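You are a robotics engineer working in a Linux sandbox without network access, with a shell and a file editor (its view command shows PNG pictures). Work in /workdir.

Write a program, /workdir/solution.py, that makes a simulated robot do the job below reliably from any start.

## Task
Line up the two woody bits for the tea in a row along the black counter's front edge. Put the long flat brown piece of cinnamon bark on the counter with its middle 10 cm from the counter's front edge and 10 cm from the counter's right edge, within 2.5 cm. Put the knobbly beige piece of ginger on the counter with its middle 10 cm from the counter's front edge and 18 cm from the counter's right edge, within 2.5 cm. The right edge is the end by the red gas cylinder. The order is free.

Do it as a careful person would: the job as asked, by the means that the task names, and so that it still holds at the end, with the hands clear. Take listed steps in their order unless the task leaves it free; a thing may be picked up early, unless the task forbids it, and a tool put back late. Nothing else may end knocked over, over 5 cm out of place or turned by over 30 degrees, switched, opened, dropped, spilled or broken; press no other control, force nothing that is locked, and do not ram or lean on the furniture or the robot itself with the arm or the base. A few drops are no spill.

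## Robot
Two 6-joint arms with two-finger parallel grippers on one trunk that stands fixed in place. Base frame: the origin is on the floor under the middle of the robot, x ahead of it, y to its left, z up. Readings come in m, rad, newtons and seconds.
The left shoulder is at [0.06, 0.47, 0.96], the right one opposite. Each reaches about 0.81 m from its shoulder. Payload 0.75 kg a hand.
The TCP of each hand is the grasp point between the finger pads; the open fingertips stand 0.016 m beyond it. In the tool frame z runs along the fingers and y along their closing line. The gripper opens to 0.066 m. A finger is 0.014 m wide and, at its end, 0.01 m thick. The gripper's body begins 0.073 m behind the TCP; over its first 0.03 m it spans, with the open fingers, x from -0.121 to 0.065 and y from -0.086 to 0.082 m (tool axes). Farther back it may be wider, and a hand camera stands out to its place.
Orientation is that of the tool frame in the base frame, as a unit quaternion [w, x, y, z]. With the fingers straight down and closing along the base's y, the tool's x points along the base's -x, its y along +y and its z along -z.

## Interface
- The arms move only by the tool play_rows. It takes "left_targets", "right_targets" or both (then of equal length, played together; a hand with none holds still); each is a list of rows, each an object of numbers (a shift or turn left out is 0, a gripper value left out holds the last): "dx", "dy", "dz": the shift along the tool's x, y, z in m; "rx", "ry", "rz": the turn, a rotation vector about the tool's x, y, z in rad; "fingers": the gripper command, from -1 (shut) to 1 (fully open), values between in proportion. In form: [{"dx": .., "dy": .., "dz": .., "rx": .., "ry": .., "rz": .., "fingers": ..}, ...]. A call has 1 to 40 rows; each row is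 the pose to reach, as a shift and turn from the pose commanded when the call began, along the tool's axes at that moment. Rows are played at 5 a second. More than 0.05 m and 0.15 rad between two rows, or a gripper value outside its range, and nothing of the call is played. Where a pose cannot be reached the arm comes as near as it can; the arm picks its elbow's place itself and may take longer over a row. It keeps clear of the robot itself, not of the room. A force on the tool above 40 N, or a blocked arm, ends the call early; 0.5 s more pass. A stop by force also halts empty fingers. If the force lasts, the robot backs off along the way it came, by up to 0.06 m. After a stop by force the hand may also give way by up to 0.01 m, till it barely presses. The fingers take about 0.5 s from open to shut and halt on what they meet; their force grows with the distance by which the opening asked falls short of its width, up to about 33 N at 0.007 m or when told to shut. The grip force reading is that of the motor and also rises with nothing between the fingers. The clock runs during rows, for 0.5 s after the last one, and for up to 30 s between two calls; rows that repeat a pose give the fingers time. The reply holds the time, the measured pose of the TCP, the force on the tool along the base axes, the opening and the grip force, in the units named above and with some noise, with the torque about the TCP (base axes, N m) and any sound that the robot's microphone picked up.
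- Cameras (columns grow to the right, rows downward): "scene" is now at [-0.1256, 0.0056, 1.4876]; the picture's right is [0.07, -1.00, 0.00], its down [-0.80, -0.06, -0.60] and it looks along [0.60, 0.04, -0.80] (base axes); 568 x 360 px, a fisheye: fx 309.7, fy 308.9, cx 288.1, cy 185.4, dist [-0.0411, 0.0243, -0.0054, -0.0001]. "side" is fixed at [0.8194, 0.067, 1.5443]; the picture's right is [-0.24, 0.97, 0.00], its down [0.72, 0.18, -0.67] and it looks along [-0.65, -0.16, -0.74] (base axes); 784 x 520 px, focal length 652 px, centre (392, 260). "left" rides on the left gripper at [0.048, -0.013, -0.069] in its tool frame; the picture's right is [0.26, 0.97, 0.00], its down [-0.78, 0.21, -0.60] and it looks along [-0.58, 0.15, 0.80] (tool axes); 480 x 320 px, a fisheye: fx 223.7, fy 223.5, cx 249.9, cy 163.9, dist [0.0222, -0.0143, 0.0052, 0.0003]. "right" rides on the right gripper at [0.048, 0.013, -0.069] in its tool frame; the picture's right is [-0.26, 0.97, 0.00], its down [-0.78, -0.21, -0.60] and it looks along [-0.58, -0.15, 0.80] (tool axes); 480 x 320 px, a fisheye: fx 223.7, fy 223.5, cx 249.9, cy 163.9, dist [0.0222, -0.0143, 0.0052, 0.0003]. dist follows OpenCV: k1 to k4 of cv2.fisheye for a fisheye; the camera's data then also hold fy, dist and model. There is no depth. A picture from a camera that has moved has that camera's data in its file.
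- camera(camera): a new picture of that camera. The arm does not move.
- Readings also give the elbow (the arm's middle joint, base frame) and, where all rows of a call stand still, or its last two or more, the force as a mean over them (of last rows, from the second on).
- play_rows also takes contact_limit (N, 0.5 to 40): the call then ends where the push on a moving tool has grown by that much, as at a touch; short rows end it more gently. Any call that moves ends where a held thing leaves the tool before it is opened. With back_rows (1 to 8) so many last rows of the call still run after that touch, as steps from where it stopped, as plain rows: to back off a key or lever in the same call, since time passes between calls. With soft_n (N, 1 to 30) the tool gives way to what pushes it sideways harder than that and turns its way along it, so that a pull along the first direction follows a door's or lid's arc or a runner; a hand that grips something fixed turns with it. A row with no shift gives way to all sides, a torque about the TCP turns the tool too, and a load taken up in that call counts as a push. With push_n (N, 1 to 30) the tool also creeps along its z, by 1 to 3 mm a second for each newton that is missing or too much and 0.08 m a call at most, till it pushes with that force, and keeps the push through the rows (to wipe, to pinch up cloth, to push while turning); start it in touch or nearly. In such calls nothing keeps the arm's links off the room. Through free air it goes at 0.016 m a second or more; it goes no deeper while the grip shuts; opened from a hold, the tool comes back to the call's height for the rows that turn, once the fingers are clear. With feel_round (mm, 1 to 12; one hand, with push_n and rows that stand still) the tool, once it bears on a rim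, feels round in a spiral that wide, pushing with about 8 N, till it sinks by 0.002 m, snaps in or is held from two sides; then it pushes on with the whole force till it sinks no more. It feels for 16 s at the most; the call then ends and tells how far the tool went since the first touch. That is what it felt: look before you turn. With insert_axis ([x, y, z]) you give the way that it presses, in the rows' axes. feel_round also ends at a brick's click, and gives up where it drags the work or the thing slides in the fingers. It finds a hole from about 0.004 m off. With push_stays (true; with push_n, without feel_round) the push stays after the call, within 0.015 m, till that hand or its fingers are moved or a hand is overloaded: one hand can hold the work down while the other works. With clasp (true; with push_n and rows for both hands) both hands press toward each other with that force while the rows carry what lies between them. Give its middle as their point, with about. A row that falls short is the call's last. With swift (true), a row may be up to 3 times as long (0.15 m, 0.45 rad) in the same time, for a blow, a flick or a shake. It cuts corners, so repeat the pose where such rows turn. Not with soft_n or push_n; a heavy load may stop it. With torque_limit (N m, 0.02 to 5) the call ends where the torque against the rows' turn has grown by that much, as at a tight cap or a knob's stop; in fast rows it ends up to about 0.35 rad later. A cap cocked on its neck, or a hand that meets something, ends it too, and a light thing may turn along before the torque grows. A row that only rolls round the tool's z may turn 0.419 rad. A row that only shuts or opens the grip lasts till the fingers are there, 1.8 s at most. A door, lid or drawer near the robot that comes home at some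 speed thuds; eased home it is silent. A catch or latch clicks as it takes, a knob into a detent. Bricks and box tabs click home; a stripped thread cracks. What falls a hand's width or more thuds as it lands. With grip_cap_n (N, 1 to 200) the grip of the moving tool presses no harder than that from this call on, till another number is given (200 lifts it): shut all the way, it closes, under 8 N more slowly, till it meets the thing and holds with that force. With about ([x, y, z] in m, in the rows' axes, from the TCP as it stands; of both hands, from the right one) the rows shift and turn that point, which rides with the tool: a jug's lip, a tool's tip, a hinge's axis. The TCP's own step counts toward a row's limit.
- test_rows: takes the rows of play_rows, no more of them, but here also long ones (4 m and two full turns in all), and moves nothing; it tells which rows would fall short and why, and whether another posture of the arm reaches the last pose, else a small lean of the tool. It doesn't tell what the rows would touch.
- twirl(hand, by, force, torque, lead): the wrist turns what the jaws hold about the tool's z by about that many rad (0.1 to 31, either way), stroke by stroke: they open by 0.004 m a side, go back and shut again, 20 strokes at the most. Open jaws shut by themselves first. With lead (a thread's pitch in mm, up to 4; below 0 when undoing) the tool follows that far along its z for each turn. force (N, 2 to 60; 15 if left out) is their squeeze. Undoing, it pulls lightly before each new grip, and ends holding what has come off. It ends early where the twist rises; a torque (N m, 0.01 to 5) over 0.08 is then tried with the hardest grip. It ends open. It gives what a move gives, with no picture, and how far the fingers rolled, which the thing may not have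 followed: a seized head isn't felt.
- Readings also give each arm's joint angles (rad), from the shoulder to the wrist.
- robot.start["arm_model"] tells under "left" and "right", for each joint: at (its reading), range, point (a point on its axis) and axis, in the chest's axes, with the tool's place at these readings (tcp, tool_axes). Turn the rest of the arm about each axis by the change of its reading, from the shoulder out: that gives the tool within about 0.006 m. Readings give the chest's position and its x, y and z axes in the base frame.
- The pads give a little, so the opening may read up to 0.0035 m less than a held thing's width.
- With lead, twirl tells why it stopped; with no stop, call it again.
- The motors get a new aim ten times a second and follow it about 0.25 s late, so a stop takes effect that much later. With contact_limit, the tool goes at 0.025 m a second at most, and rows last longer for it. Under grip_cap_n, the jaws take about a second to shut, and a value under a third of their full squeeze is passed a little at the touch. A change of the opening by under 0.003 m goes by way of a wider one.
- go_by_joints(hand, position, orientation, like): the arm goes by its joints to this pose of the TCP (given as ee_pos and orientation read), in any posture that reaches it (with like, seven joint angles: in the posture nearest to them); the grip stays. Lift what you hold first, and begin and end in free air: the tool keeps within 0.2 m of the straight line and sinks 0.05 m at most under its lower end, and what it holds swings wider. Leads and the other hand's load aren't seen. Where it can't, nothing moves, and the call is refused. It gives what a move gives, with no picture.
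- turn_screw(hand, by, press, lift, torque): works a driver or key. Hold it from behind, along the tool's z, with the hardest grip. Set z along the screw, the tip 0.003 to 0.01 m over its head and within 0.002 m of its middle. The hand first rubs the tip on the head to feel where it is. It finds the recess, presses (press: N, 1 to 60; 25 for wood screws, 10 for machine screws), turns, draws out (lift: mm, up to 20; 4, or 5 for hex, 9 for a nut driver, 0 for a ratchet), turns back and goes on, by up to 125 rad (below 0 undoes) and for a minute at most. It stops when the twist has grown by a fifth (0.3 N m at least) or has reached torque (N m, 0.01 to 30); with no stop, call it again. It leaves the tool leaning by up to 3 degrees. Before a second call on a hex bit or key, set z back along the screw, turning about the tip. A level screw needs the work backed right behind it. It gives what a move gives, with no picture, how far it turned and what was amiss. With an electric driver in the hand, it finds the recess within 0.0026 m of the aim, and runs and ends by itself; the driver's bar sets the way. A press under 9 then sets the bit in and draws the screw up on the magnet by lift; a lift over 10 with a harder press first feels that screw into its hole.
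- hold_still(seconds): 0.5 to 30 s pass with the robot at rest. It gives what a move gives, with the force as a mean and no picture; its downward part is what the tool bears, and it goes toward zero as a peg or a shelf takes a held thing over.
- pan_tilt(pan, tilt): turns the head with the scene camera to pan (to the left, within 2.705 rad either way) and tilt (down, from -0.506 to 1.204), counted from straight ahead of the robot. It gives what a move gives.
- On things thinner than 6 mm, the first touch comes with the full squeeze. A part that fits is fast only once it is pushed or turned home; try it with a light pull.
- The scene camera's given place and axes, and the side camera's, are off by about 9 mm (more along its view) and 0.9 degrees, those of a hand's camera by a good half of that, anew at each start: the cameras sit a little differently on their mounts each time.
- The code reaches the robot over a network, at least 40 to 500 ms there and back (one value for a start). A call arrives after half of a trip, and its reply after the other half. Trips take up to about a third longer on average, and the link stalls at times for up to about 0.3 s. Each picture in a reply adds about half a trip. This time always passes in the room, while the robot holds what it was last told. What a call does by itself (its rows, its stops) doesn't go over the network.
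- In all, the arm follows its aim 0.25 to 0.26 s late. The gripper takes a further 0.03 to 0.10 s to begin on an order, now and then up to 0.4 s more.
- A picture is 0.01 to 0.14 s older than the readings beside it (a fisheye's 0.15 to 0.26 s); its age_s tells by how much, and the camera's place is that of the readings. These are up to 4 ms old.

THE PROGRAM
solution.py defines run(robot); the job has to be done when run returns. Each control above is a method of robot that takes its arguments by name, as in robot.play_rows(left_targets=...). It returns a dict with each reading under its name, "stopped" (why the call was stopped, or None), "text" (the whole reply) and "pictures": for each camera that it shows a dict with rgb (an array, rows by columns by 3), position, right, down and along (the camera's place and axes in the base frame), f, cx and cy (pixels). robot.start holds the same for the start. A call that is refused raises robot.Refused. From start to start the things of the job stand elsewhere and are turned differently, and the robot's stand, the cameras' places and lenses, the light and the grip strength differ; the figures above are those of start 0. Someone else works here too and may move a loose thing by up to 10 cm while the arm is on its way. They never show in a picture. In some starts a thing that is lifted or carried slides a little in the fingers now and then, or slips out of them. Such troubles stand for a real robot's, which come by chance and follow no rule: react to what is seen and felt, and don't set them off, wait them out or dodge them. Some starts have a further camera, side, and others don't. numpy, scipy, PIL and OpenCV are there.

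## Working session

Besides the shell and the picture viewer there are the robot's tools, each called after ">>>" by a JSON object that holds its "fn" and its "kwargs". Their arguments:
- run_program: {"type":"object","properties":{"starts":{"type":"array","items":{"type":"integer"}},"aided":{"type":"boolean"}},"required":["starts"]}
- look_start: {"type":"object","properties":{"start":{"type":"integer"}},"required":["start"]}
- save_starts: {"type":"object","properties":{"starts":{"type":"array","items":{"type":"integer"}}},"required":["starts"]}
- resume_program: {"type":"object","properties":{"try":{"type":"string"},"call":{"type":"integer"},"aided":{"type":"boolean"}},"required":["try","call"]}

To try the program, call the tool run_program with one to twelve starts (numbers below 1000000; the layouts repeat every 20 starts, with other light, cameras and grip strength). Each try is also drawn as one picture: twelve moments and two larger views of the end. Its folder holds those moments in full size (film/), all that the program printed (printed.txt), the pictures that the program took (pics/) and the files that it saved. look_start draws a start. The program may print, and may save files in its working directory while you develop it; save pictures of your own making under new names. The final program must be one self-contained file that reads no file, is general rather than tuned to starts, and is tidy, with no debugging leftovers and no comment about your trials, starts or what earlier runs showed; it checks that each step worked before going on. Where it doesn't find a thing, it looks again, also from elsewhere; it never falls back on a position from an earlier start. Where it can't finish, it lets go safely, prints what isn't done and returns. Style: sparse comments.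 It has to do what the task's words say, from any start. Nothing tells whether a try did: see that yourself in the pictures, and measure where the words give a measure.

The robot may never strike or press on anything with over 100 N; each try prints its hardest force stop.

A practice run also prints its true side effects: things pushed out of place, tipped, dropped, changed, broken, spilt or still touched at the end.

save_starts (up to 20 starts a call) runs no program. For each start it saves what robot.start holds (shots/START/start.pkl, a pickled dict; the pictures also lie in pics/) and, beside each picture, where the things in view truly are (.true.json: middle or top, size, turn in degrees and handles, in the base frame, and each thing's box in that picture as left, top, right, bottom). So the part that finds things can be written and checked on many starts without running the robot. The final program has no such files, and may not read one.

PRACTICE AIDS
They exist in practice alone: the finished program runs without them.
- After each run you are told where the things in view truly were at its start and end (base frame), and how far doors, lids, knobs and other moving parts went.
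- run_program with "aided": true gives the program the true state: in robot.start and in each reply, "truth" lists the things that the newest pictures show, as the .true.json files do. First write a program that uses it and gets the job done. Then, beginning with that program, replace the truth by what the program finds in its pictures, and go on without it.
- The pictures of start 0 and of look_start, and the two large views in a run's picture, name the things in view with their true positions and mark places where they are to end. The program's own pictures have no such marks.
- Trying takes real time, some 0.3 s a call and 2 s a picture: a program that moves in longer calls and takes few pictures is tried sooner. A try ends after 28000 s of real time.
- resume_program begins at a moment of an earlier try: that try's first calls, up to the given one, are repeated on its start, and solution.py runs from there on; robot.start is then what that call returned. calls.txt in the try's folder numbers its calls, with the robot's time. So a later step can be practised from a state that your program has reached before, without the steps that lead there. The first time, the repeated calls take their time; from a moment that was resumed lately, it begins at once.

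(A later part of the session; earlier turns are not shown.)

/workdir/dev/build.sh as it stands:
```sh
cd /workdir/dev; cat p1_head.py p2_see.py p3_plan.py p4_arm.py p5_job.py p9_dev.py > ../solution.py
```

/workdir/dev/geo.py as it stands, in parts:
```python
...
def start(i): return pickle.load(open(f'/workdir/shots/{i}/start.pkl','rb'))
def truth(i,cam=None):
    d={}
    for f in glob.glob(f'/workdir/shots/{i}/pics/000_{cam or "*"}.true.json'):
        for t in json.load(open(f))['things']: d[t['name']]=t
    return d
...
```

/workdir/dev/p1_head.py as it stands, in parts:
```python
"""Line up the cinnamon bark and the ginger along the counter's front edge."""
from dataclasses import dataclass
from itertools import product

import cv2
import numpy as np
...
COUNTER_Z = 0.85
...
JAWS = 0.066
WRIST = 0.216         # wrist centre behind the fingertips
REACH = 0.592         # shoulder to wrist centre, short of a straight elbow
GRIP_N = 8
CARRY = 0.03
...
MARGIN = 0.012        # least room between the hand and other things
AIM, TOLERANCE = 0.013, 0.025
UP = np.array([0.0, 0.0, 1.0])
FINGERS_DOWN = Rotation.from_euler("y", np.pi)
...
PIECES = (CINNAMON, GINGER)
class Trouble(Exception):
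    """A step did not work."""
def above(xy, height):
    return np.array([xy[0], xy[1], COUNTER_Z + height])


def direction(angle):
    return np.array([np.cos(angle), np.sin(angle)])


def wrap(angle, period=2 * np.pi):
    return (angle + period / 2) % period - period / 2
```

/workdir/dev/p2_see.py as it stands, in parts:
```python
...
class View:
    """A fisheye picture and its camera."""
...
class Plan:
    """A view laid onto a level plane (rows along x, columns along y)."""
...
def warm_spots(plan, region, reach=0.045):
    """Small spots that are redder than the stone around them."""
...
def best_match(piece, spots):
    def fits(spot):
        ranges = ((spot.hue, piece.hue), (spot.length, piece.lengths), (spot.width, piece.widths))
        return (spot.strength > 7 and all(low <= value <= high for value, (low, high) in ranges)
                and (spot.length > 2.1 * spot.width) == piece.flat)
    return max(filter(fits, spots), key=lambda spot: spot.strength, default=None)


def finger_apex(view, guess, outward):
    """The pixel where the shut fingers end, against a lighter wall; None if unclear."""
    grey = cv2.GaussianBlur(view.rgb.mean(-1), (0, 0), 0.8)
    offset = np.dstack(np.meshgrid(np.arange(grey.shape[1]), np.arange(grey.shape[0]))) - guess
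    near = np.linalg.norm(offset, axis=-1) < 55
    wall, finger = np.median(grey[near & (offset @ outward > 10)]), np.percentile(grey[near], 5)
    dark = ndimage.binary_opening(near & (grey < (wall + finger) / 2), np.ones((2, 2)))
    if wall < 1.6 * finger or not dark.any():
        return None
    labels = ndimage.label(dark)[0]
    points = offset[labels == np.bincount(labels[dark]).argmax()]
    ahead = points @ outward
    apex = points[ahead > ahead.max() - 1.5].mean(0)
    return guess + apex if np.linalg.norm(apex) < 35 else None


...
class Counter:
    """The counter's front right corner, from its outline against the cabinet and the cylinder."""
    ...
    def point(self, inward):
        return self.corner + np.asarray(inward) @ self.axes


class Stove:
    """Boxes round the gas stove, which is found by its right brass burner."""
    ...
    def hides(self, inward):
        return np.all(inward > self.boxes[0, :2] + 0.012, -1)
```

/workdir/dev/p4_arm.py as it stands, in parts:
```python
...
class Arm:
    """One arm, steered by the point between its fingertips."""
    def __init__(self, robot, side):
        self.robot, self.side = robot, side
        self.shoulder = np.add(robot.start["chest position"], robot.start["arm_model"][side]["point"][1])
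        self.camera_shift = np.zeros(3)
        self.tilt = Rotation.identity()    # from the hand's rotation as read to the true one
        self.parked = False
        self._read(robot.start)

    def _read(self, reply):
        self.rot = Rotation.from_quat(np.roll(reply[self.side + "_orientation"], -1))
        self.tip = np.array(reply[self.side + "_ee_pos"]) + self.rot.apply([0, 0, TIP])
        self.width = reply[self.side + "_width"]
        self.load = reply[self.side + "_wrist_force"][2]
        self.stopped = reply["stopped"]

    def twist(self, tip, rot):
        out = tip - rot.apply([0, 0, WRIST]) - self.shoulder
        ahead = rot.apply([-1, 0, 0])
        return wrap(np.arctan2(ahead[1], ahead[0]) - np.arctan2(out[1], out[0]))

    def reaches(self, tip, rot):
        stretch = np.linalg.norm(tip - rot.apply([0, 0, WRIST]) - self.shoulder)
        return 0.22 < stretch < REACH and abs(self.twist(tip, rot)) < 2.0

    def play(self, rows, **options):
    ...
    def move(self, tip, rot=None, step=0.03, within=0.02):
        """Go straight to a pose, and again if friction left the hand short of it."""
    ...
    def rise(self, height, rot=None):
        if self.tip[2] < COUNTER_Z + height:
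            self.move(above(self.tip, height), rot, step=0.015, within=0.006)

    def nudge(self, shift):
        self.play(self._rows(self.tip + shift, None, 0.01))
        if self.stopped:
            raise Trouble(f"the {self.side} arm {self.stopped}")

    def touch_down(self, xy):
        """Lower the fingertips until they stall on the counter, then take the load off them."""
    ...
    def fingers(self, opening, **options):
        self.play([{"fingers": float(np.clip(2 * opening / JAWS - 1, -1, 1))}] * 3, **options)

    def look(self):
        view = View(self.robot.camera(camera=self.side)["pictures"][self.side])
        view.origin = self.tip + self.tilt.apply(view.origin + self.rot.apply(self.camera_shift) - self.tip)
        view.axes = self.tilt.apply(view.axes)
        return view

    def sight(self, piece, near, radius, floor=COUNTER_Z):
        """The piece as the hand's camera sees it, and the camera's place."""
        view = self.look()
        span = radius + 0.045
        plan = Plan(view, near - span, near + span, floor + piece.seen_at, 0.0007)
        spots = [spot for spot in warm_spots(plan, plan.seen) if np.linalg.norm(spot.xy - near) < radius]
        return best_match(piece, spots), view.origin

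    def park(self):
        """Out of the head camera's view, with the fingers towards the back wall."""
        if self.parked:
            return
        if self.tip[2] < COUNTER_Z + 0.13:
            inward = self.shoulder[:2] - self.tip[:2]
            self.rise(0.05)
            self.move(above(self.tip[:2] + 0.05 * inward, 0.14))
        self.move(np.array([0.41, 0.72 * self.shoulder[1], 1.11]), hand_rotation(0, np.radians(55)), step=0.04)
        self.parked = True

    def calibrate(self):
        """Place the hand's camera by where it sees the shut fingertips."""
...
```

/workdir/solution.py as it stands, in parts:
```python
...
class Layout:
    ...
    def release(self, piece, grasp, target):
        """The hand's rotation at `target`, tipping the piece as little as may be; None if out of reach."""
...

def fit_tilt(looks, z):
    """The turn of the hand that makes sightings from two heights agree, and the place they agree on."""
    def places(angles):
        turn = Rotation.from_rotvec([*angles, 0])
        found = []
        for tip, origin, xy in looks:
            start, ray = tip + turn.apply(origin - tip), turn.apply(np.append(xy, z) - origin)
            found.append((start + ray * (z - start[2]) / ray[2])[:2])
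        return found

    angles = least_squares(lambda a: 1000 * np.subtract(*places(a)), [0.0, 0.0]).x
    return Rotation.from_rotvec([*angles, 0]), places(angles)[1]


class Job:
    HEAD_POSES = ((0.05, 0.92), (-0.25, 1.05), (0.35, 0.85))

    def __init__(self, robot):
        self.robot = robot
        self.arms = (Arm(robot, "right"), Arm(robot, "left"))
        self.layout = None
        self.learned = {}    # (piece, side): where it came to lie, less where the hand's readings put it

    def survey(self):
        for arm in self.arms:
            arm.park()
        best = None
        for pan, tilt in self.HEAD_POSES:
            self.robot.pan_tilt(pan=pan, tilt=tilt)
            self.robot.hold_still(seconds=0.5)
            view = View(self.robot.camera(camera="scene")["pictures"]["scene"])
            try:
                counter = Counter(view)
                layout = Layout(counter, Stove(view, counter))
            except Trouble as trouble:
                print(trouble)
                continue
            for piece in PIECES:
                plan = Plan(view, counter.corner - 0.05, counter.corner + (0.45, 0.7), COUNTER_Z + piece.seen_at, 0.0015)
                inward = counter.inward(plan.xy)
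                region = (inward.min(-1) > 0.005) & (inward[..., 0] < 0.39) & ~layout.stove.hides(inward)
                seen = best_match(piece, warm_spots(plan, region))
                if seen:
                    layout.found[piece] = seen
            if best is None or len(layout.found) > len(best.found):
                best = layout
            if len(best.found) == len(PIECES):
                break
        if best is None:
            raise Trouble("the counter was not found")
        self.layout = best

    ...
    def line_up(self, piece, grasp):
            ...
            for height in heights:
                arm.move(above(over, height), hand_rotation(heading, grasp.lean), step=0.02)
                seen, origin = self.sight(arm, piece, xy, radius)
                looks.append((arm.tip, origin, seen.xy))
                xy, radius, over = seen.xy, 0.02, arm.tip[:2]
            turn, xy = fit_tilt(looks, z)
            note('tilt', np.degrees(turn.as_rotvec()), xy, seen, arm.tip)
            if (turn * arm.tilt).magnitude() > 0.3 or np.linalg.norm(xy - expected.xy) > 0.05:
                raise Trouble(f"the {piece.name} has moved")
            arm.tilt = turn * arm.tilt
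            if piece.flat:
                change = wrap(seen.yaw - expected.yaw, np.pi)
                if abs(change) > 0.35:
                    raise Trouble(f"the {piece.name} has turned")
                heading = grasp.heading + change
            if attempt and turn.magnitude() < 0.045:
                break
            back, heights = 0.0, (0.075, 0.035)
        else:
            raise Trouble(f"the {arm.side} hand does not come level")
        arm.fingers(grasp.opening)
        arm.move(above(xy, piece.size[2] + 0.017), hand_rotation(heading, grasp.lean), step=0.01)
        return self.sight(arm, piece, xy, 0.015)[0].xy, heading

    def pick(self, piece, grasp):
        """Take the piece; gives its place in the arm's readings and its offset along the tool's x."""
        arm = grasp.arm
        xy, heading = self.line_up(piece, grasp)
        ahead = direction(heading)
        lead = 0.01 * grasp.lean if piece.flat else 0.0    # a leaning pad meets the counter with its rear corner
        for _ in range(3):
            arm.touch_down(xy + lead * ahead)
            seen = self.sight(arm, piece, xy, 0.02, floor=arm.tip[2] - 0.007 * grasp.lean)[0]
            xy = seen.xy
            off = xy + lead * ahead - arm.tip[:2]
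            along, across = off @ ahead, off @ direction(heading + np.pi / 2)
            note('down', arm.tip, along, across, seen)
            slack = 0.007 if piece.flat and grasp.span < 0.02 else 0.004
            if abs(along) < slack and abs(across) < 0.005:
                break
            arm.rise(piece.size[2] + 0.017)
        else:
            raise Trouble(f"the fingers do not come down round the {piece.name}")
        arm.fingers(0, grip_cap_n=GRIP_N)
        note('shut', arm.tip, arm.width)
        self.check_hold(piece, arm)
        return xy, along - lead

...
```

View /workdir/runs/010_start1/film.png

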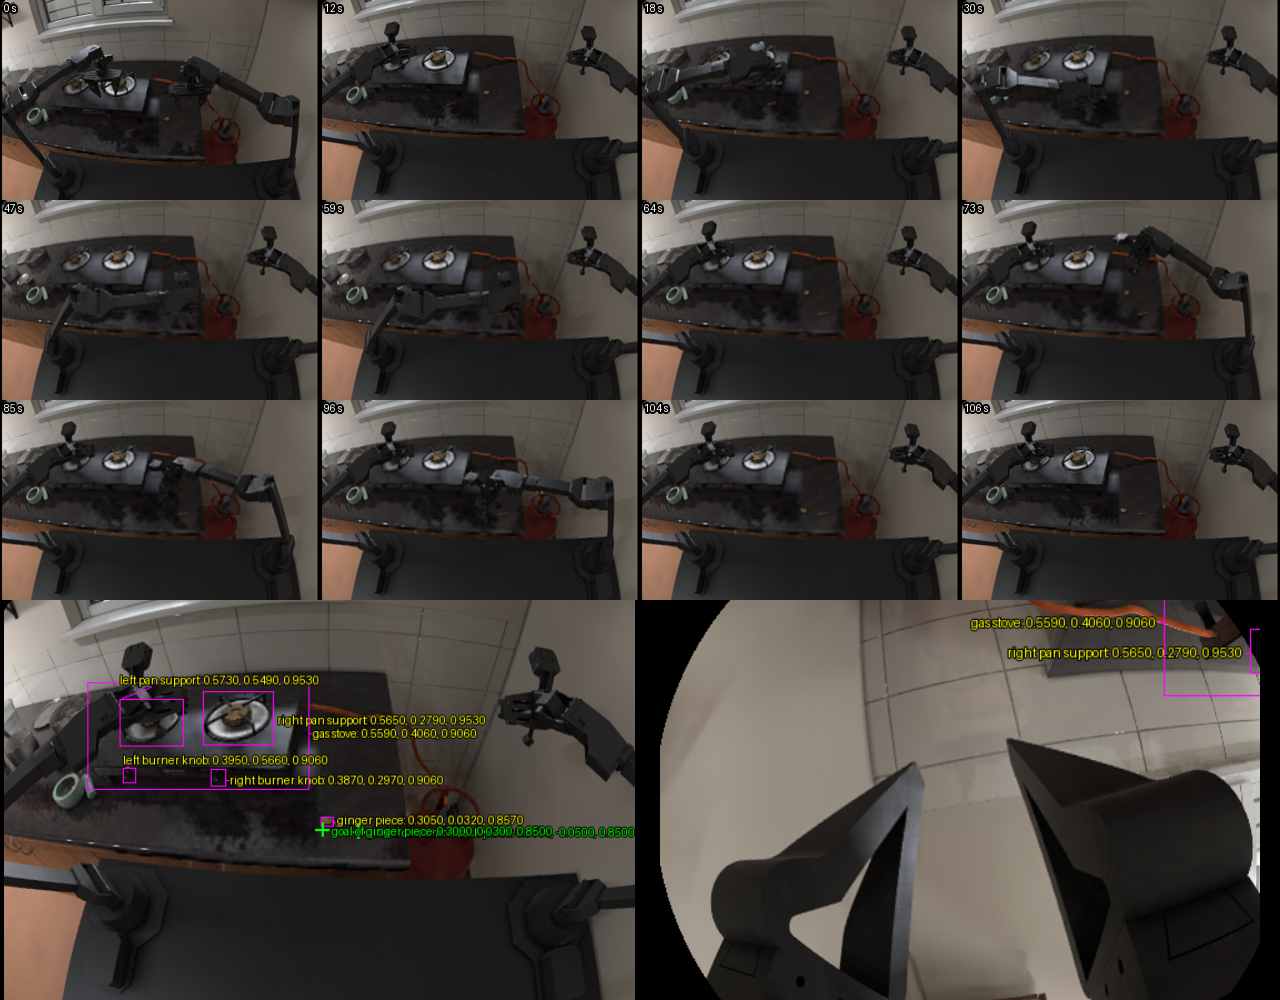

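```bash
cd /workdir/dev; cat > p3_plan.py <<'E'


# ---------------------------------------------------------------- planning

def hand_rotation(heading, lean):
    """Fingers down, leaning out towards `heading`, and closing across it."""
    return Rotation.from_euler("ZY", [heading, -lean]) * FINGERS_DOWN


def hand_outline(opening):
    """Points on the fingers, rail, camera and bracket, in tool axes from the fingertips."""
    points = []
    for back in np.linspace(0, 0.085, 10):
        half, outer = min(0.007 + 0.4 * back, 0.034), opening / 2 + min(0.01 + 0.33 * back, 0.03)
        points += product((-half, 0, half), (-outer, -opening / 2, opening / 2, outer), [-back])
    points += product(np.linspace(-0.04, 0.04, 5), np.linspace(-0.082, 0.082, 12), (-0.089, -0.11))
    points += product((0.048, 0.065), (-0.022, 0, 0.022), (-0.075, -0.095))
    points += product((-0.07, -0.095, -0.121), (-0.025, 0, 0.025), [-0.112])
    return np.array(points)


@dataclass
class Grasp:
    arm: "Arm"
    heading: float
    lean: float
    endwise: bool
    opening: float

    def resembles(self, other):
        return (self.arm is other.arm and self.endwise == other.endwise
                and abs(wrap(self.heading - other.heading)) < 0.5)


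@dataclass
class Transfer:
    cost: float
    piece: Piece
    grasp: Grasp
    target: np.ndarray
    release: Rotation


class Layout:
    """What stands on the counter, in the head camera's coordinates."""

    STOPOVERS = ((0.08, 0.27), (0.18, 0.14), (0.19, 0.07))

    def __init__(self, counter, stove):
        self.counter, self.stove = counter, stove
        self.found = {}

    def bare(self, xy):
        """Where the counter's top is open to view."""
        inward = self.counter.inward(xy)
        return (inward.min(-1) > 0.005) & (inward[..., 0] < 0.42) & ~self.stove.hides(inward)

    def miss(self, piece):
        return np.linalg.norm(self.counter.inward(self.found[piece].xy) - piece.goal)

    def others(self, piece):
        return {other: seen for other, seen in self.found.items() if other is not piece}

    def room(self, piece, xy, rot, outline):
        """Distance from the hand, with its tips on the counter at `xy`, to the stove and the other piece."""
        boxes = list(self.stove.boxes)
        for other, seen in self.others(piece).items():
            middle = self.counter.inward(seen.xy)
            half = np.maximum(np.abs(self.counter.axes @ direction(seen.yaw)) * other.size[0], other.size[1]) / 2
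            boxes.append([*(middle - half), *(middle + half), COUNTER_Z + other.size[2]])
        boxes = np.array(boxes)[:, None]
        points = above(xy, 0) + rot.apply(outline)
        flat = self.counter.inward(points[:, :2])
        gaps = np.dstack([np.maximum(boxes[..., :2] - flat, flat - boxes[..., 2:4]), points[:, 2] - boxes[..., 4]])
        return (np.linalg.norm(np.maximum(gaps, 0), axis=-1) + np.minimum(gaps.max(-1), 0)).min()

    def grasps(self, piece, arms):
        """Ways to take the piece, each with its cost."""
        seen = self.found[piece]
        length, width = piece.size[:2]
        for arm, turn, lean in product(arms, range(0, 360, 10), range(0, 36, 5)):
            endwise = abs(wrap(turn, 180)) > (75 if piece.flat else 45)
            askew = abs(wrap(turn - 90 * endwise, 180))
            if askew > 45:
                continue
            span = length if endwise else min(length, width + 0.0004 * askew)
            grasp = Grasp(arm, wrap(seen.yaw + np.radians(turn)), np.radians(lean), endwise, min(span + 0.024, 0.062))
            rot = hand_rotation(grasp.heading, grasp.lean)
            if not (arm.reaches(above(seen.xy, 0.08), rot)
                    and arm.reaches(above(seen.xy - 0.025 * direction(grasp.heading), 0.13), rot)):
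                continue
            room = self.room(piece, seen.xy, rot, hand_outline(grasp.opening))
            if room < 0:
                continue
            if piece.flat:
                cost = 0.15 * lean + 0.15 * askew + 1.5 * endwise
            else:
                cost = 0.03 * lean + 0.02 * askew + 0.6 * endwise
            cost += 800 * max(MARGIN - room, 0) + 30 * max(2.5 * MARGIN - room, 0)
            yield cost + 0.3 * abs(arm.twist(above(seen.xy, 0), rot)), grasp

    def releases(self, piece, grasp, target):
        """Rotations in which the hand can set the piece down at `target`, each with its cost."""
        outline = hand_outline(grasp.opening)
        for turn, tip in product(range(-90, 91, 15), range(0, 21, 4)):
            rot = hand_rotation(grasp.heading + np.radians(turn), grasp.lean + np.radians(tip))
            if not grasp.arm.reaches(above(target, CARRY + 0.02), rot):
                continue
            room = self.room(piece, target, rot, outline)
            if room > 0:
                strain = 40 * max(grasp.arm.stretch(above(target, CARRY), rot) - REACH + 0.04, 0)
                yield 0.2 * tip + 0.01 * abs(turn) + 300 * max(2 * MARGIN - room, 0) + strain, rot

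    def transfers(self, piece, arms, failed):
        """Ways to bring the piece to its goal or, at a higher cost, to a free place on the way."""
        targets = [(0.0, self.counter.point(piece.goal))]
        stopovers = self.counter.point(self.STOPOVERS)
        if np.linalg.norm(stopovers - self.found[piece].xy, axis=1).min() > 0.025:
            targets += [(4.0, xy) for xy in stopovers]
        ranked = sorted(((cost + sum(map(grasp.resembles, failed)), grasp) for cost, grasp in self.grasps(piece, arms)),
                        key=itemgetter(0))
        for detour, target in targets:
            if any(np.linalg.norm(seen.xy - target) < 0.048 for seen in self.others(piece).values()):
                continue
            for arm in arms:
                for cost, grasp in [entry for entry in ranked if entry[1].arm is arm][:4]:
                    for more, rot in self.releases(piece, grasp, target):
                        yield Transfer(detour + cost + more, piece, grasp, target, rot)
E
python - <<'E'
s=open('p1_head.py').read()
s=s.replace("from itertools import product\n","from itertools import product\nfrom operator import attrgetter, itemgetter\n")
s=s.replace("AIM, TOLERANCE = 0.013, 0.025","AIM, ENOUGH, TOLERANCE = 0.012, 0.017, 0.025")
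open('p1_head.py','w').write(s)
s=open('p4_arm.py').read()
s=s.replace('''    def reaches(self, tip, rot):
        stretch = np.linalg.norm(tip - rot.apply([0, 0, WRIST]) - self.shoulder)
        return 0.22 < stretch < REACH and abs(self.twist(tip, rot)) < 2.0
''','''    def stretch(self, tip, rot):
        return np.linalg.norm(tip - rot.apply([0, 0, WRIST]) - self.shoulder)

    def reaches(self, tip, rot):
        return 0.22 < self.stretch(tip, rot) < REACH and abs(self.twist(tip, rot)) < 2.0
''')
s=s.replace('''        self.parked = False
        self._read(robot.start)''','''        self.offset = np.zeros(2)          # from the head camera's coordinates to this arm's
        self.parked = self.holding = False
        self._read(robot.start)''')
a=s.index("    def sight("); b=s.index("    def park")
s=s[:a]+'''    def sight(self, piece, near, radius, floor=COUNTER_Z, bare=None):
        """The piece as the hand's camera sees it, and the camera's place."""
        for _ in range(2):
            view = self.look()
            span = radius + 0.045
            plan = Plan(view, near - span, near + span, floor + piece.seen_at, 0.0007)
            spots = warm_spots(plan, bare(plan.xy) if bare else plan.seen)
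            seen = best_match(piece, [spot for spot in spots if np.linalg.norm(spot.xy - near) < radius])
            if seen:
                return seen, view.origin
        raise Trouble(f"the {self.side} hand does not see the {piece.name}")

    def locate(self, piece, near, radius, over, heights, rot, bare=None):
        """Sight the piece from two heights, which also tells how the hand is truly tilted."""
        looks = []
        for height in heights:
            self.move(above(over, height), rot, step=0.02)
            seen, origin = self.sight(piece, near, radius, bare=bare)
            looks.append((self.tip, origin, seen.xy))
            near, radius, over, bare = seen.xy, 0.02, self.tip[:2], None
        turn, seen.xy = fit_tilt(looks, COUNTER_Z + piece.seen_at)
        note('tilt', np.degrees(turn.as_rotvec()[:2]), seen, self.tip)
        if (turn * self.tilt).magnitude() > 0.3:
            raise Trouble(f"the {piece.name} has moved")
        self.tilt = turn * self.tilt
        return seen, turn.magnitude()

    def grip(self, piece):
        self.fingers(0, grip_cap_n=GRIP_N)
        self.holding = True
        self.check_hold(piece)

    def check_hold(self, piece):
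        self.holding = self.width > 0.4 * piece.size[1]
        if not self.holding:
            raise Trouble(f"the {piece.name} is not in the fingers")

    def let_go(self):
        self.holding = False
        for _ in range(2):
            self.fingers(self.width + 0.008)
        self.rise(0.05)

'''+s[b:]
open('p4_arm.py','w').write(s)
s=open('p5_job.py').read()
a=s.index("def fit_tilt"); b=s.index("class Job")
ft=s[a:b]
t=open('p2_see.py').read()
t=t.replace("def finger_apex", ft+"def finger_apex")
open('p2_see.py','w').write(t)
E
cat > p5_job.py <<'E'


# ---------------------------------------------------------------- the job

class Job:
    HEAD_POSES = ((0.05, 0.92), (-0.25, 1.05), (0.35, 0.85))
    VANTAGES = ((0.14, 0.14), (0.30, 0.13), (0.12, 0.38), (0.12, 0.58))
    ROUNDS = 16

    def __init__(self, robot):
        self.robot = robot
        self.arms = (Arm(robot, "right"), Arm(robot, "left"))
        self.layout = None
        self.failed = {piece: [] for piece in PIECES}
        self.landings = dict.fromkeys(PIECES, 0)

    def overlook(self, pan, tilt):
        self.robot.pan_tilt(pan=pan, tilt=tilt)
        self.robot.hold_still(seconds=0.5)
        view = View(self.robot.camera(camera="scene")["pictures"]["scene"])
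        counter = Counter(view)
        layout = Layout(counter, Stove(view, counter))
        for piece in PIECES:
            plan = Plan(view, counter.corner - 0.05, counter.corner + (0.48, 0.7), COUNTER_Z + piece.seen_at, 0.0015)
            seen = best_match(piece, warm_spots(plan, layout.bare(plan.xy)))
            if seen:
                layout.found[piece] = seen
        return layout

    def hunt(self, piece):
        """Look for the piece from nearer by, with the hands' cameras."""
        for vantage in self.VANTAGES:
            xy = self.layout.counter.point(vantage)
            arm = min(self.arms, key=lambda arm: abs(arm.shoulder[1] - xy[1]))
            arm.fingers(JAWS)
            try:
                seen = arm.locate(piece, xy, 0.16, xy - (0.07, 0), (0.21, 0.15), hand_rotation(0, 0.2),
                                  self.layout.bare)[0]
            except Trouble:
                continue
            finally:
                arm.park()
            seen.xy = seen.xy - arm.offset
            self.layout.found[piece] = seen
            return

    def survey(self):
        """Find the counter, the stove and the pieces, with both hands out of the way."""
        self.layout = None
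        for arm in self.arms:
            arm.park()
        for pose in self.HEAD_POSES:
            try:
                layout = self.overlook(*pose)
            except Trouble as trouble:
                print(trouble)
                continue
            if self.layout is None or len(layout.found) > len(self.layout.found):
                self.layout = layout
            if len(layout.found) == len(PIECES):
                return
        if self.layout is None:
            raise Trouble("the counter was not found")
        for piece in PIECES:
            if piece not in self.layout.found:
                self.hunt(piece)

    def line_up(self, piece, grasp):
        """Bring the level hand just over the piece; gives the piece's place and the hand's heading."""
        arm, heading = grasp.arm, grasp.heading
        expected = self.layout.found[piece]
        xy = expected.xy + arm.offset
        back, heights, radius = 0.025, (0.13, 0.085), 0.065
        arm.fingers(max(grasp.opening, 0.045))
        arm.move(above(xy - back * direction(heading), 0.15), hand_rotation(heading, grasp.lean))
        for attempt in range(4):
            seen, tilt = arm.locate(piece, xy, radius, xy - back * direction(heading), heights,
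                                    hand_rotation(heading, grasp.lean))
            xy = seen.xy
            turned = wrap(seen.yaw - expected.yaw, np.pi) if piece.flat else 0.0
            if np.linalg.norm(xy - expected.xy) > 0.04 or abs(turned) > 0.35:
                raise Trouble(f"the {piece.name} has moved")
            heading = grasp.heading + turned
            if attempt and tilt < 0.045:
                break
            back, heights, radius = 0.0, (0.075, 0.035), 0.025
        else:
            raise Trouble(f"the {arm.side} hand does not come level")
        arm.fingers(grasp.opening)
        arm.move(above(xy, piece.size[2] + 0.017), hand_rotation(heading, grasp.lean), step=0.01)
        return arm.sight(piece, xy, 0.015)[0].xy, heading

    def pick(self, piece, grasp):
        """Take the piece; gives how far ahead of the fingertips its middle is held."""
        arm = grasp.arm
        xy, heading = self.line_up(piece, grasp)
        ahead, aside = direction(heading), direction(heading + np.pi / 2)
        lead = 0.01 * grasp.lean if piece.flat else 0.0    # a leaning pad meets the counter with its rear corner
        slack = 0.007 if piece.flat and not grasp.endwise else 0.004
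        for _ in range(3):
            arm.touch_down(xy + lead * ahead)
            xy = arm.sight(piece, xy, 0.02, floor=arm.tip[2] - 0.007 * grasp.lean)[0].xy
            off = xy - arm.tip[:2]
            note('down', arm.tip, off @ ahead + lead, off @ aside)
            if abs(off @ ahead + lead) < slack and abs(off @ aside) < 0.005:
                break
            arm.rise(piece.size[2] + 0.017)
        else:
            raise Trouble(f"the fingers do not come down round the {piece.name}")
        arm.offset = xy - self.layout.found[piece].xy
        arm.grip(piece)
        note('shut', arm.tip, arm.width, arm.offset)
        arm.nudge(0.008 * UP)
        arm.rise(CARRY)
        arm.check_hold(piece)
        return off @ ahead

    def put(self, transfer):
        piece, arm, counter = transfer.piece, transfer.grasp.arm, self.layout.counter
        source = counter.inward(self.layout.found[piece].xy)
        note('grasp', piece.name, arm.side, np.degrees([transfer.grasp.heading, transfer.grasp.lean]), 'end' if transfer.grasp.endwise else 'wide', 'cost', transfer.cost, 'room', self.layout.room(piece, self.layout.found[piece].xy, hand_rotation(transfer.grasp.heading, transfer.grasp.lean), hand_outline(transfer.grasp.opening)), 'to', counter.inward(transfer.target), np.degrees((transfer.release * FINGERS_DOWN.inv()).as_euler('ZYX')[:2]))
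        held_ahead = self.pick(piece, transfer.grasp)
        ahead = transfer.release.apply([-1, 0, 0])[:2]
        spot = transfer.target + arm.offset - held_ahead * ahead / np.linalg.norm(ahead)
        for corner in self.layout.way_round(source, counter.inward(transfer.target)):
            arm.move(above(counter.point(corner) + arm.offset, CARRY), step=0.015)
        arm.move(above(spot, CARRY), transfer.release, step=0.015, within=0.008)
        arm.check_hold(piece)
        arm.touch_down(spot)
        arm.check_hold(piece)
        note('placed', arm.tip, spot, arm.width)
        arm.let_go()

    def withdraw(self):
        """Set down what is held, open the fingers and take the hands away."""
        for arm in self.arms:
            if arm.parked:
                continue
            if arm.holding and arm.width > 0.003:
                with suppress(Trouble):
                    arm.touch_down(arm.tip[:2])
            with suppress(Trouble):
                arm.let_go()
            with suppress(Trouble):
                arm.park()

    def astray(self):
        """The pieces that were found, but not near enough to their goals."""
        return [piece for piece in self.layout.found
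                if self.layout.miss(piece) > (AIM if self.landings[piece] < 3 else ENOUGH)]

    def work(self):
        for arm in self.arms:
            arm.park()
            arm.calibrate()
        self.survey()
        for _ in range(self.ROUNDS):
            options = [transfer for piece in self.astray()
                       for transfer in self.layout.transfers(piece, self.arms, self.failed[piece])]
            if not options:
                return
            transfer = min(options, key=attrgetter("cost"))
            try:
                self.put(transfer)
                self.landings[transfer.piece] += 1
            except Trouble as trouble:
                print(f"{trouble}; looking again")
                note('TROUBLE', trouble)
                self.failed[transfer.piece].append(transfer.grasp)
                self.withdraw()
            self.survey()

    def report(self):
        for piece in PIECES:
            if self.layout is None or piece not in self.layout.found:
                print(f"Not done: the {piece.name} was not found.")
            elif self.layout.miss(piece) > TOLERANCE:
                print(f"Not done: the {piece.name} lies {100 * self.layout.miss(piece):.1f} cm from its place.")
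            else:
                print(f"The {piece.name} lies {100 * self.layout.miss(piece):.1f} cm from its place.")
E
python - <<'E'
s=open('p3_plan.py').read()
s=s.replace('''    def grasps(self, piece, arms):''','''    def way_round(self, source, target):
        """The corner, if any, that keeps a carried piece off the stove; all as distances from the edges."""
        front, side = self.stove.boxes[0, :2] - 0.06
        if source[1] > side and source[0] > target[0]:
            return [(target[0], source[1])]
        if source[0] > front and target[1] > side:
            return [(target[0], source[1])]
        return []

    def grasps(self, piece, arms):''')
s=s.replace('''        if source[1] > side and source[0] > target[0]:
            return [(target[0], source[1])]
        if source[0] > front and target[1] > side:
            return [(target[0], source[1])]
        return []
''','''        if max(source[0], target[0]) < front or max(source[1], target[1]) < side:
            return []
        return [np.minimum(source, target) if (source[0] - target[0]) * (source[1] - target[1]) < 0
                else (min(source[0], target[0]), max(source[1], target[1]))]
''')
open('p3_plan.py','w').write(s)
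s=open('p1_head.py').read()
s=s.replace("from dataclasses","from contextlib import suppress\nfrom dataclasses")
open('p1_head.py','w').write(s)
E
cat > p9_dev.py <<'E'


np.set_printoptions(precision=4, suppress=True, linewidth=200)
NOTES = open('notes.txt', 'w')
def note(*a):
    a = [f"[{x.xy} yaw {np.degrees(x.yaw):.0f} {x.length*1e3:.0f}x{x.width*1e3:.0f} h{x.hue:.2f} s{x.strength:.0f}]" if isinstance(x, Sighting) else (round(float(x), 4) if isinstance(x, float) else x) for x in a]
    print(*a, file=NOTES, flush=True)
class Spy:
    def __init__(self, robot):
        self.r = robot; self.start = robot.start; self.Refused = robot.Refused; self.f = open('trace.txt', 'w'); self.n = 0
        self.truth = {t['name']: t for t in robot.start.get('truth', [])}
    def __getattr__(self, name):
        def call(**kw):
            r = getattr(self.r, name)(**kw); self.n += 1
            side = 'left' if 'left_targets' in kw else 'right' if 'right_targets' in kw else None
            for t in r.get('truth', []):
                old = self.truth.get(t['name'])
                if old and 'centre' in t and np.linalg.norm(np.subtract(t['centre'], old['centre'])) > 0.0025:
                    note('  MOVED', self.n, t['name'][:8], old['centre'], old.get('yaw'), '->', t['centre'], t.get('yaw'), t.get('tilt'))
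                self.truth[t['name']] = t
            if side:
                if r['stopped']: note('  STOP', self.n, r['stopped'][:90], r[side + '_wrist_force'])
                print(self.n, side, len(kw[side + '_targets']), {k: round(v, 4) for k, v in kw[side + '_targets'][-1].items() if abs(v) > 1e-4}, {k: v for k, v in kw.items() if 'targets' not in k}, '->', r[side + '_ee_pos'], r[side + '_wrist_force'], r[side + '_width'], r[side + '_gripper_force'], r['stopped'], file=self.f, flush=True)
            else:
                print(self.n, name, kw, [(t['name'][:4], t['centre'], t['yaw'], t['tilt']) for t in r.get('truth', []) if 'piece' in t['name']], file=self.f, flush=True)
            return r
        return call
class DevJob(Job):
    def survey(self):
        super().survey()
        L = self.layout; T = self.robot.truth; out = []
        for p, s in L.found.items():
            t = [v for k, v in T.items() if k.startswith(p.name)]
            inw = L.counter.inward(s.xy)
            err = (inw - (np.array(t[0]['centre'][:2]) - np.array(T['right counter end']['top'][:2]) + (0.2, 0.13))) * 1e3 if t and 'right counter end' in T else np.zeros(2)
            out.append(f"{p.name} {inw[0]:.4f} {inw[1]:.4f} yaw {np.degrees(s.yaw):.0f} s{s.strength:.0f} err {err[0]:.1f} {err[1]:.1f} ;")
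        note('survey', self.robot.n, L.counter.corner, L.stove.burner, *out)
STRESS = 0
def run(robot):
    job = DevJob(Spy(robot))
    job.work()
    job.report()
    rng = np.random.default_rng(int(abs(robot.start['left_wrist_force'][0]) * 1000 + abs(robot.start['right_ee_pos'][0]) * 1e5))
    for k in range(STRESS):
        for piece in PIECES:
            L = job.layout
            if piece not in L.found: continue
            for _ in range(50):
                inw = rng.uniform((0.05, 0.04), (0.32, 0.42))
                target = L.counter.point(inw)
                if not L.bare(target + 0.04) or any(np.linalg.norm(s.xy - target) < 0.04 for s in L.others(piece).values()): continue
                gs = sorted(L.grasps(piece, job.arms), key=itemgetter(0))[:3]
                opts = [(c + m + rng.uniform(0, 2), g, r) for c, g in gs for m, r in L.releases(piece, g, target) if L.room(piece, target, r, hand_outline(g.opening)) > 0.008]
                if opts: break
            else: continue
            c, g, r = min(opts, key=itemgetter(0))
            note('SCATTER')
            try: job.put(Transfer(c, piece, g, target, r))
            except Trouble as t:
                note('TROUBLE', t); job.withdraw()
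            job.survey()
        job.failed = {p: [] for p in PIECES}; job.landings = dict.fromkeys(PIECES, 0)
        note('AGAIN')
        import io, contextlib
        with contextlib.redirect_stdout(NOTES):
            job.work(); job.report()
E
bash build.sh; python -c "import sys; sys.path.insert(0,'/workdir'); import os; os.chdir('/tmp'); import solution"
```

```text
(no output)
```

>>> {"fn": "run_program", "kwargs": {"starts": [7,13,14,17], "aided": true}}

```text
start 7: the program ran to its end; ended at 262 s after 216 calls; force stops 1, the hardest at 40 N; side effects: none; picture: runs/011_start7/film.png
truly, at the start (base frame, m): cinnamon bark piece middle [0.386, 0.191, 0.852], turned -70.0 degrees; right counter end top [0.45, -0.02, 0.85], turned -90.0 degrees; ginger piece middle [0.409, -0.005, 0.857], turned -11.0 degrees; right burner knob middle [0.437, 0.297, 0.906], turned to 0.0 degrees (shut 0.0, open 165.0); right pan support middle [0.615, 0.279, 0.953], turned -92.0 degrees; gas stove middle [0.609, 0.406, 0.906], turned -92.0 degrees; left burner knob middle [0.445, 0.567, 0.906], turned to 0.0 degrees (shut 0.0, open 165.0)
truly, at the end (base frame, m): cinnamon bark piece middle [0.345, -0.059, 0.852], turned -153.0 degrees; right counter end top [0.45, -0.02, 0.85], turned -90.0 degrees; ginger piece middle [0.351, 0.022, 0.857], turned -22.0 degrees; right burner knob middle [0.437, 0.297, 0.906], turned to 0.0 degrees (shut 0.0, open 165.0); right pan support middle [0.615, 0.279, 0.953], turned -92.0 degrees; gas stove middle [0.609, 0.406, 0.906], turned -92.0 degrees; left burner knob middle [0.445, 0.567, 0.906], turned to 0.0 degrees (shut 0.0, open 165.0); left pan support middle [0.623, 0.549, 0.953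], turned -92.0 degrees
truly, parts that move: right burner knob turns from 0 (shut) to 165 (open) degrees: 0 at the start, 0 to 0 on the way, 0 at the end; left burner knob turns from 0 (shut) to 165 (open) degrees: 0 at the start, 0 to 0 on the way, 0 at the end; right pantry cupboard door turns from 0 (shut) to 108 (open) degrees: 0 at the start, 0 to 0 on the way, 0 at the end
the left arm stopped in row 3 (left hand): the force on the tool passed its limit at 40 N (the readings are from after the stop); the commanded pose is now the measured one; looking again
the cinnamon has moved; looking again
the cinnamon has moved; looking again
the cinnamon has moved; looking again
The cinnamon lies 0.5 cm from its place.
The ginger lies 0.4 cm from its place.

start 13: the program ran to its end; ended at 164 s after 121 calls; force stops 0; side effects: none; picture: runs/011_start13/film.png
truly, at the start (base frame, m): cinnamon bark piece middle [0.382, 0.177, 0.852], turned -70.0 degrees; right counter end top [0.45, -0.07, 0.85], turned -90.0 degrees; ginger piece middle [0.411, -0.058, 0.857], turned 151.0 degrees; right burner knob middle [0.437, 0.247, 0.906], turned to 0.0 degrees (shut 0.0, open 165.0); right pan support middle [0.615, 0.229, 0.953], turned -92.0 degrees; gas stove middle [0.609, 0.356, 0.906], turned -92.0 degrees; left burner knob middle [0.445, 0.517, 0.906], turned to 0.0 degrees (shut 0.0, open 165.0)
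truly, at the end (base frame, m): cinnamon bark piece middle [0.346, -0.096, 0.852], turned -161.0 degrees; right counter end top [0.45, -0.07, 0.85], turned -90.0 degrees; ginger piece middle [0.352, -0.022, 0.857], turned 152.0 degrees; right burner knob middle [0.437, 0.247, 0.906], turned to 0.0 degrees (shut 0.0, open 165.0); left burner knob middle [0.445, 0.517, 0.906], turned to 0.0 degrees (shut 0.0, open 165.0); right pan support middle [0.615, 0.229, 0.953], turned -92.0 degrees; gas stove middle [0.609, 0.356, 0.906], turned -92.0 degrees; left pan support middle [0.623, 0.499, 0.953], turned -92.0 degrees; marble pestle middle [0.435, 0.69, 0.865], turned -134.0 degrees
truly, parts that move: right burner knob turns from 0 (shut) to 165 (open) degrees: 0 at the start, 0 to 0 on the way, 0 at the end; left burner knob turns from 0 (shut) to 165 (open) degrees: 0 at the start, 0 to 0 on the way, 0 at the end; right pantry cupboard door turns from 0 (shut) to 108 (open) degrees: 0 at the start, 0 to 0 on the way, 0 at the end
The cinnamon lies 0.6 cm from its place.
The ginger lies 0.2 cm from its place.

start 14: the program ran to its end; ended at 143 s after 118 calls; force stops 0; side effects: none; picture: runs/011_start14/film.png
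truly, at the start (base frame, m): cinnamon bark piece middle [0.295, -0.024, 0.852], turned -70.0 degrees; right counter end top [0.4, -0.07, 0.85], turned -90.0 degrees; ginger piece middle [0.365, -0.144, 0.857], turned 157.0 degrees; right burner knob middle [0.387, 0.247, 0.906], turned to 0.0 degrees (shut 0.0, open 165.0); right pan support middle [0.565, 0.229, 0.953], turned -92.0 degrees; gas stove middle [0.559, 0.356, 0.906], turned -92.0 degrees
truly, at the end (base frame, m): cinnamon bark piece middle [0.296, -0.105, 0.852], turned -71.0 degrees; right counter end top [0.4, -0.07, 0.85], turned -90.0 degrees; ginger piece middle [0.299, -0.024, 0.857], turned 156.0 degrees; right burner knob middle [0.387, 0.247, 0.906], turned to 0.0 degrees (shut 0.0, open 165.0); right pan support middle [0.565, 0.229, 0.953], turned -92.0 degrees; gas stove middle [0.559, 0.356, 0.906], turned -92.0 degrees; left burner knob middle [0.395, 0.517, 0.906], turned to 0.0 degrees (shut 0.0, open 165.0); left pan support middle [0.573, 0.499, 0.953], turned -92.0 degrees
truly, parts that move: right burner knob turns from 0 (shut) to 165 (open) degrees: 0 at the start, 0 to 0 on the way, 0 at the end; left burner knob turns from 0 (shut) to 165 (open) degrees: 0 at the start, 0 to 0 on the way, 0 at the end; right pantry cupboard door turns from 0 (shut) to 108 (open) degrees: 0 at the start, 0 to 0 on the way, 0 at the end; gas regulator switch turns from 0 (shut) to 90 (open) degrees: 90 at the start, 90 to 90 on the way, 90 at the end
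The cinnamon lies 0.2 cm from its place.
The ginger lies 0.3 cm from its place.

start 17: the program ran to its end; ended at 163 s after 138 calls; force stops 0; side effects: none; picture: runs/011_start17/film.png
truly, at the start (base frame, m): cinnamon bark piece middle [0.285, 0.262, 0.852], turned -70.0 degrees; right counter end top [0.4, -0.02, 0.85], turned -90.0 degrees; ginger piece middle [0.396, 0.073, 0.857], turned -68.0 degrees; right burner knob middle [0.387, 0.297, 0.906], turned to 0.0 degrees (shut 0.0, open 165.0); right pan support middle [0.565, 0.279, 0.953], turned -92.0 degrees; gas stove middle [0.559, 0.406, 0.906], turned -92.0 degrees; left burner knob middle [0.395, 0.566, 0.906], turned to 0.0 degrees (shut 0.0, open 165.0); left pan support middle [0.573, 0.549, 0.953], turned -92.0 degrees
truly, at the end (base frame, m): cinnamon bark piece middle [0.3, -0.056, 0.852], turned -72.0 degrees; right counter end top [0.4, -0.02, 0.85], turned -90.0 degrees; ginger piece middle [0.298, 0.031, 0.857], turned -70.0 degrees; right burner knob middle [0.387, 0.297, 0.906], turned to 0.0 degrees (shut 0.0, open 165.0); right pan support middle [0.565, 0.279, 0.953], turned -92.0 degrees; gas stove middle [0.559, 0.406, 0.906], turned -92.0 degrees; left burner knob middle [0.395, 0.566, 0.906], turned to 0.0 degrees (shut 0.0, open 165.0); left pan support middle [0.573, 0.549, 0.953], turned -92.0 degrees
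truly, parts that move: right burner knob turns from 0 (shut) to 165 (open) degrees: 0 at the start, 0 to 0 on the way, 0 at the end; left burner knob turns from 0 (shut) to 165 (open) degrees: 0 at the start, 0 to 0 on the way, 0 at the end; right pantry cupboard door turns from 0 (shut) to 108 (open) degrees: 0 at the start, 0 to 0 on the way, 0 at the end
The cinnamon lies 0.3 cm from its place.
The ginger lies 0.3 cm from its place.
```

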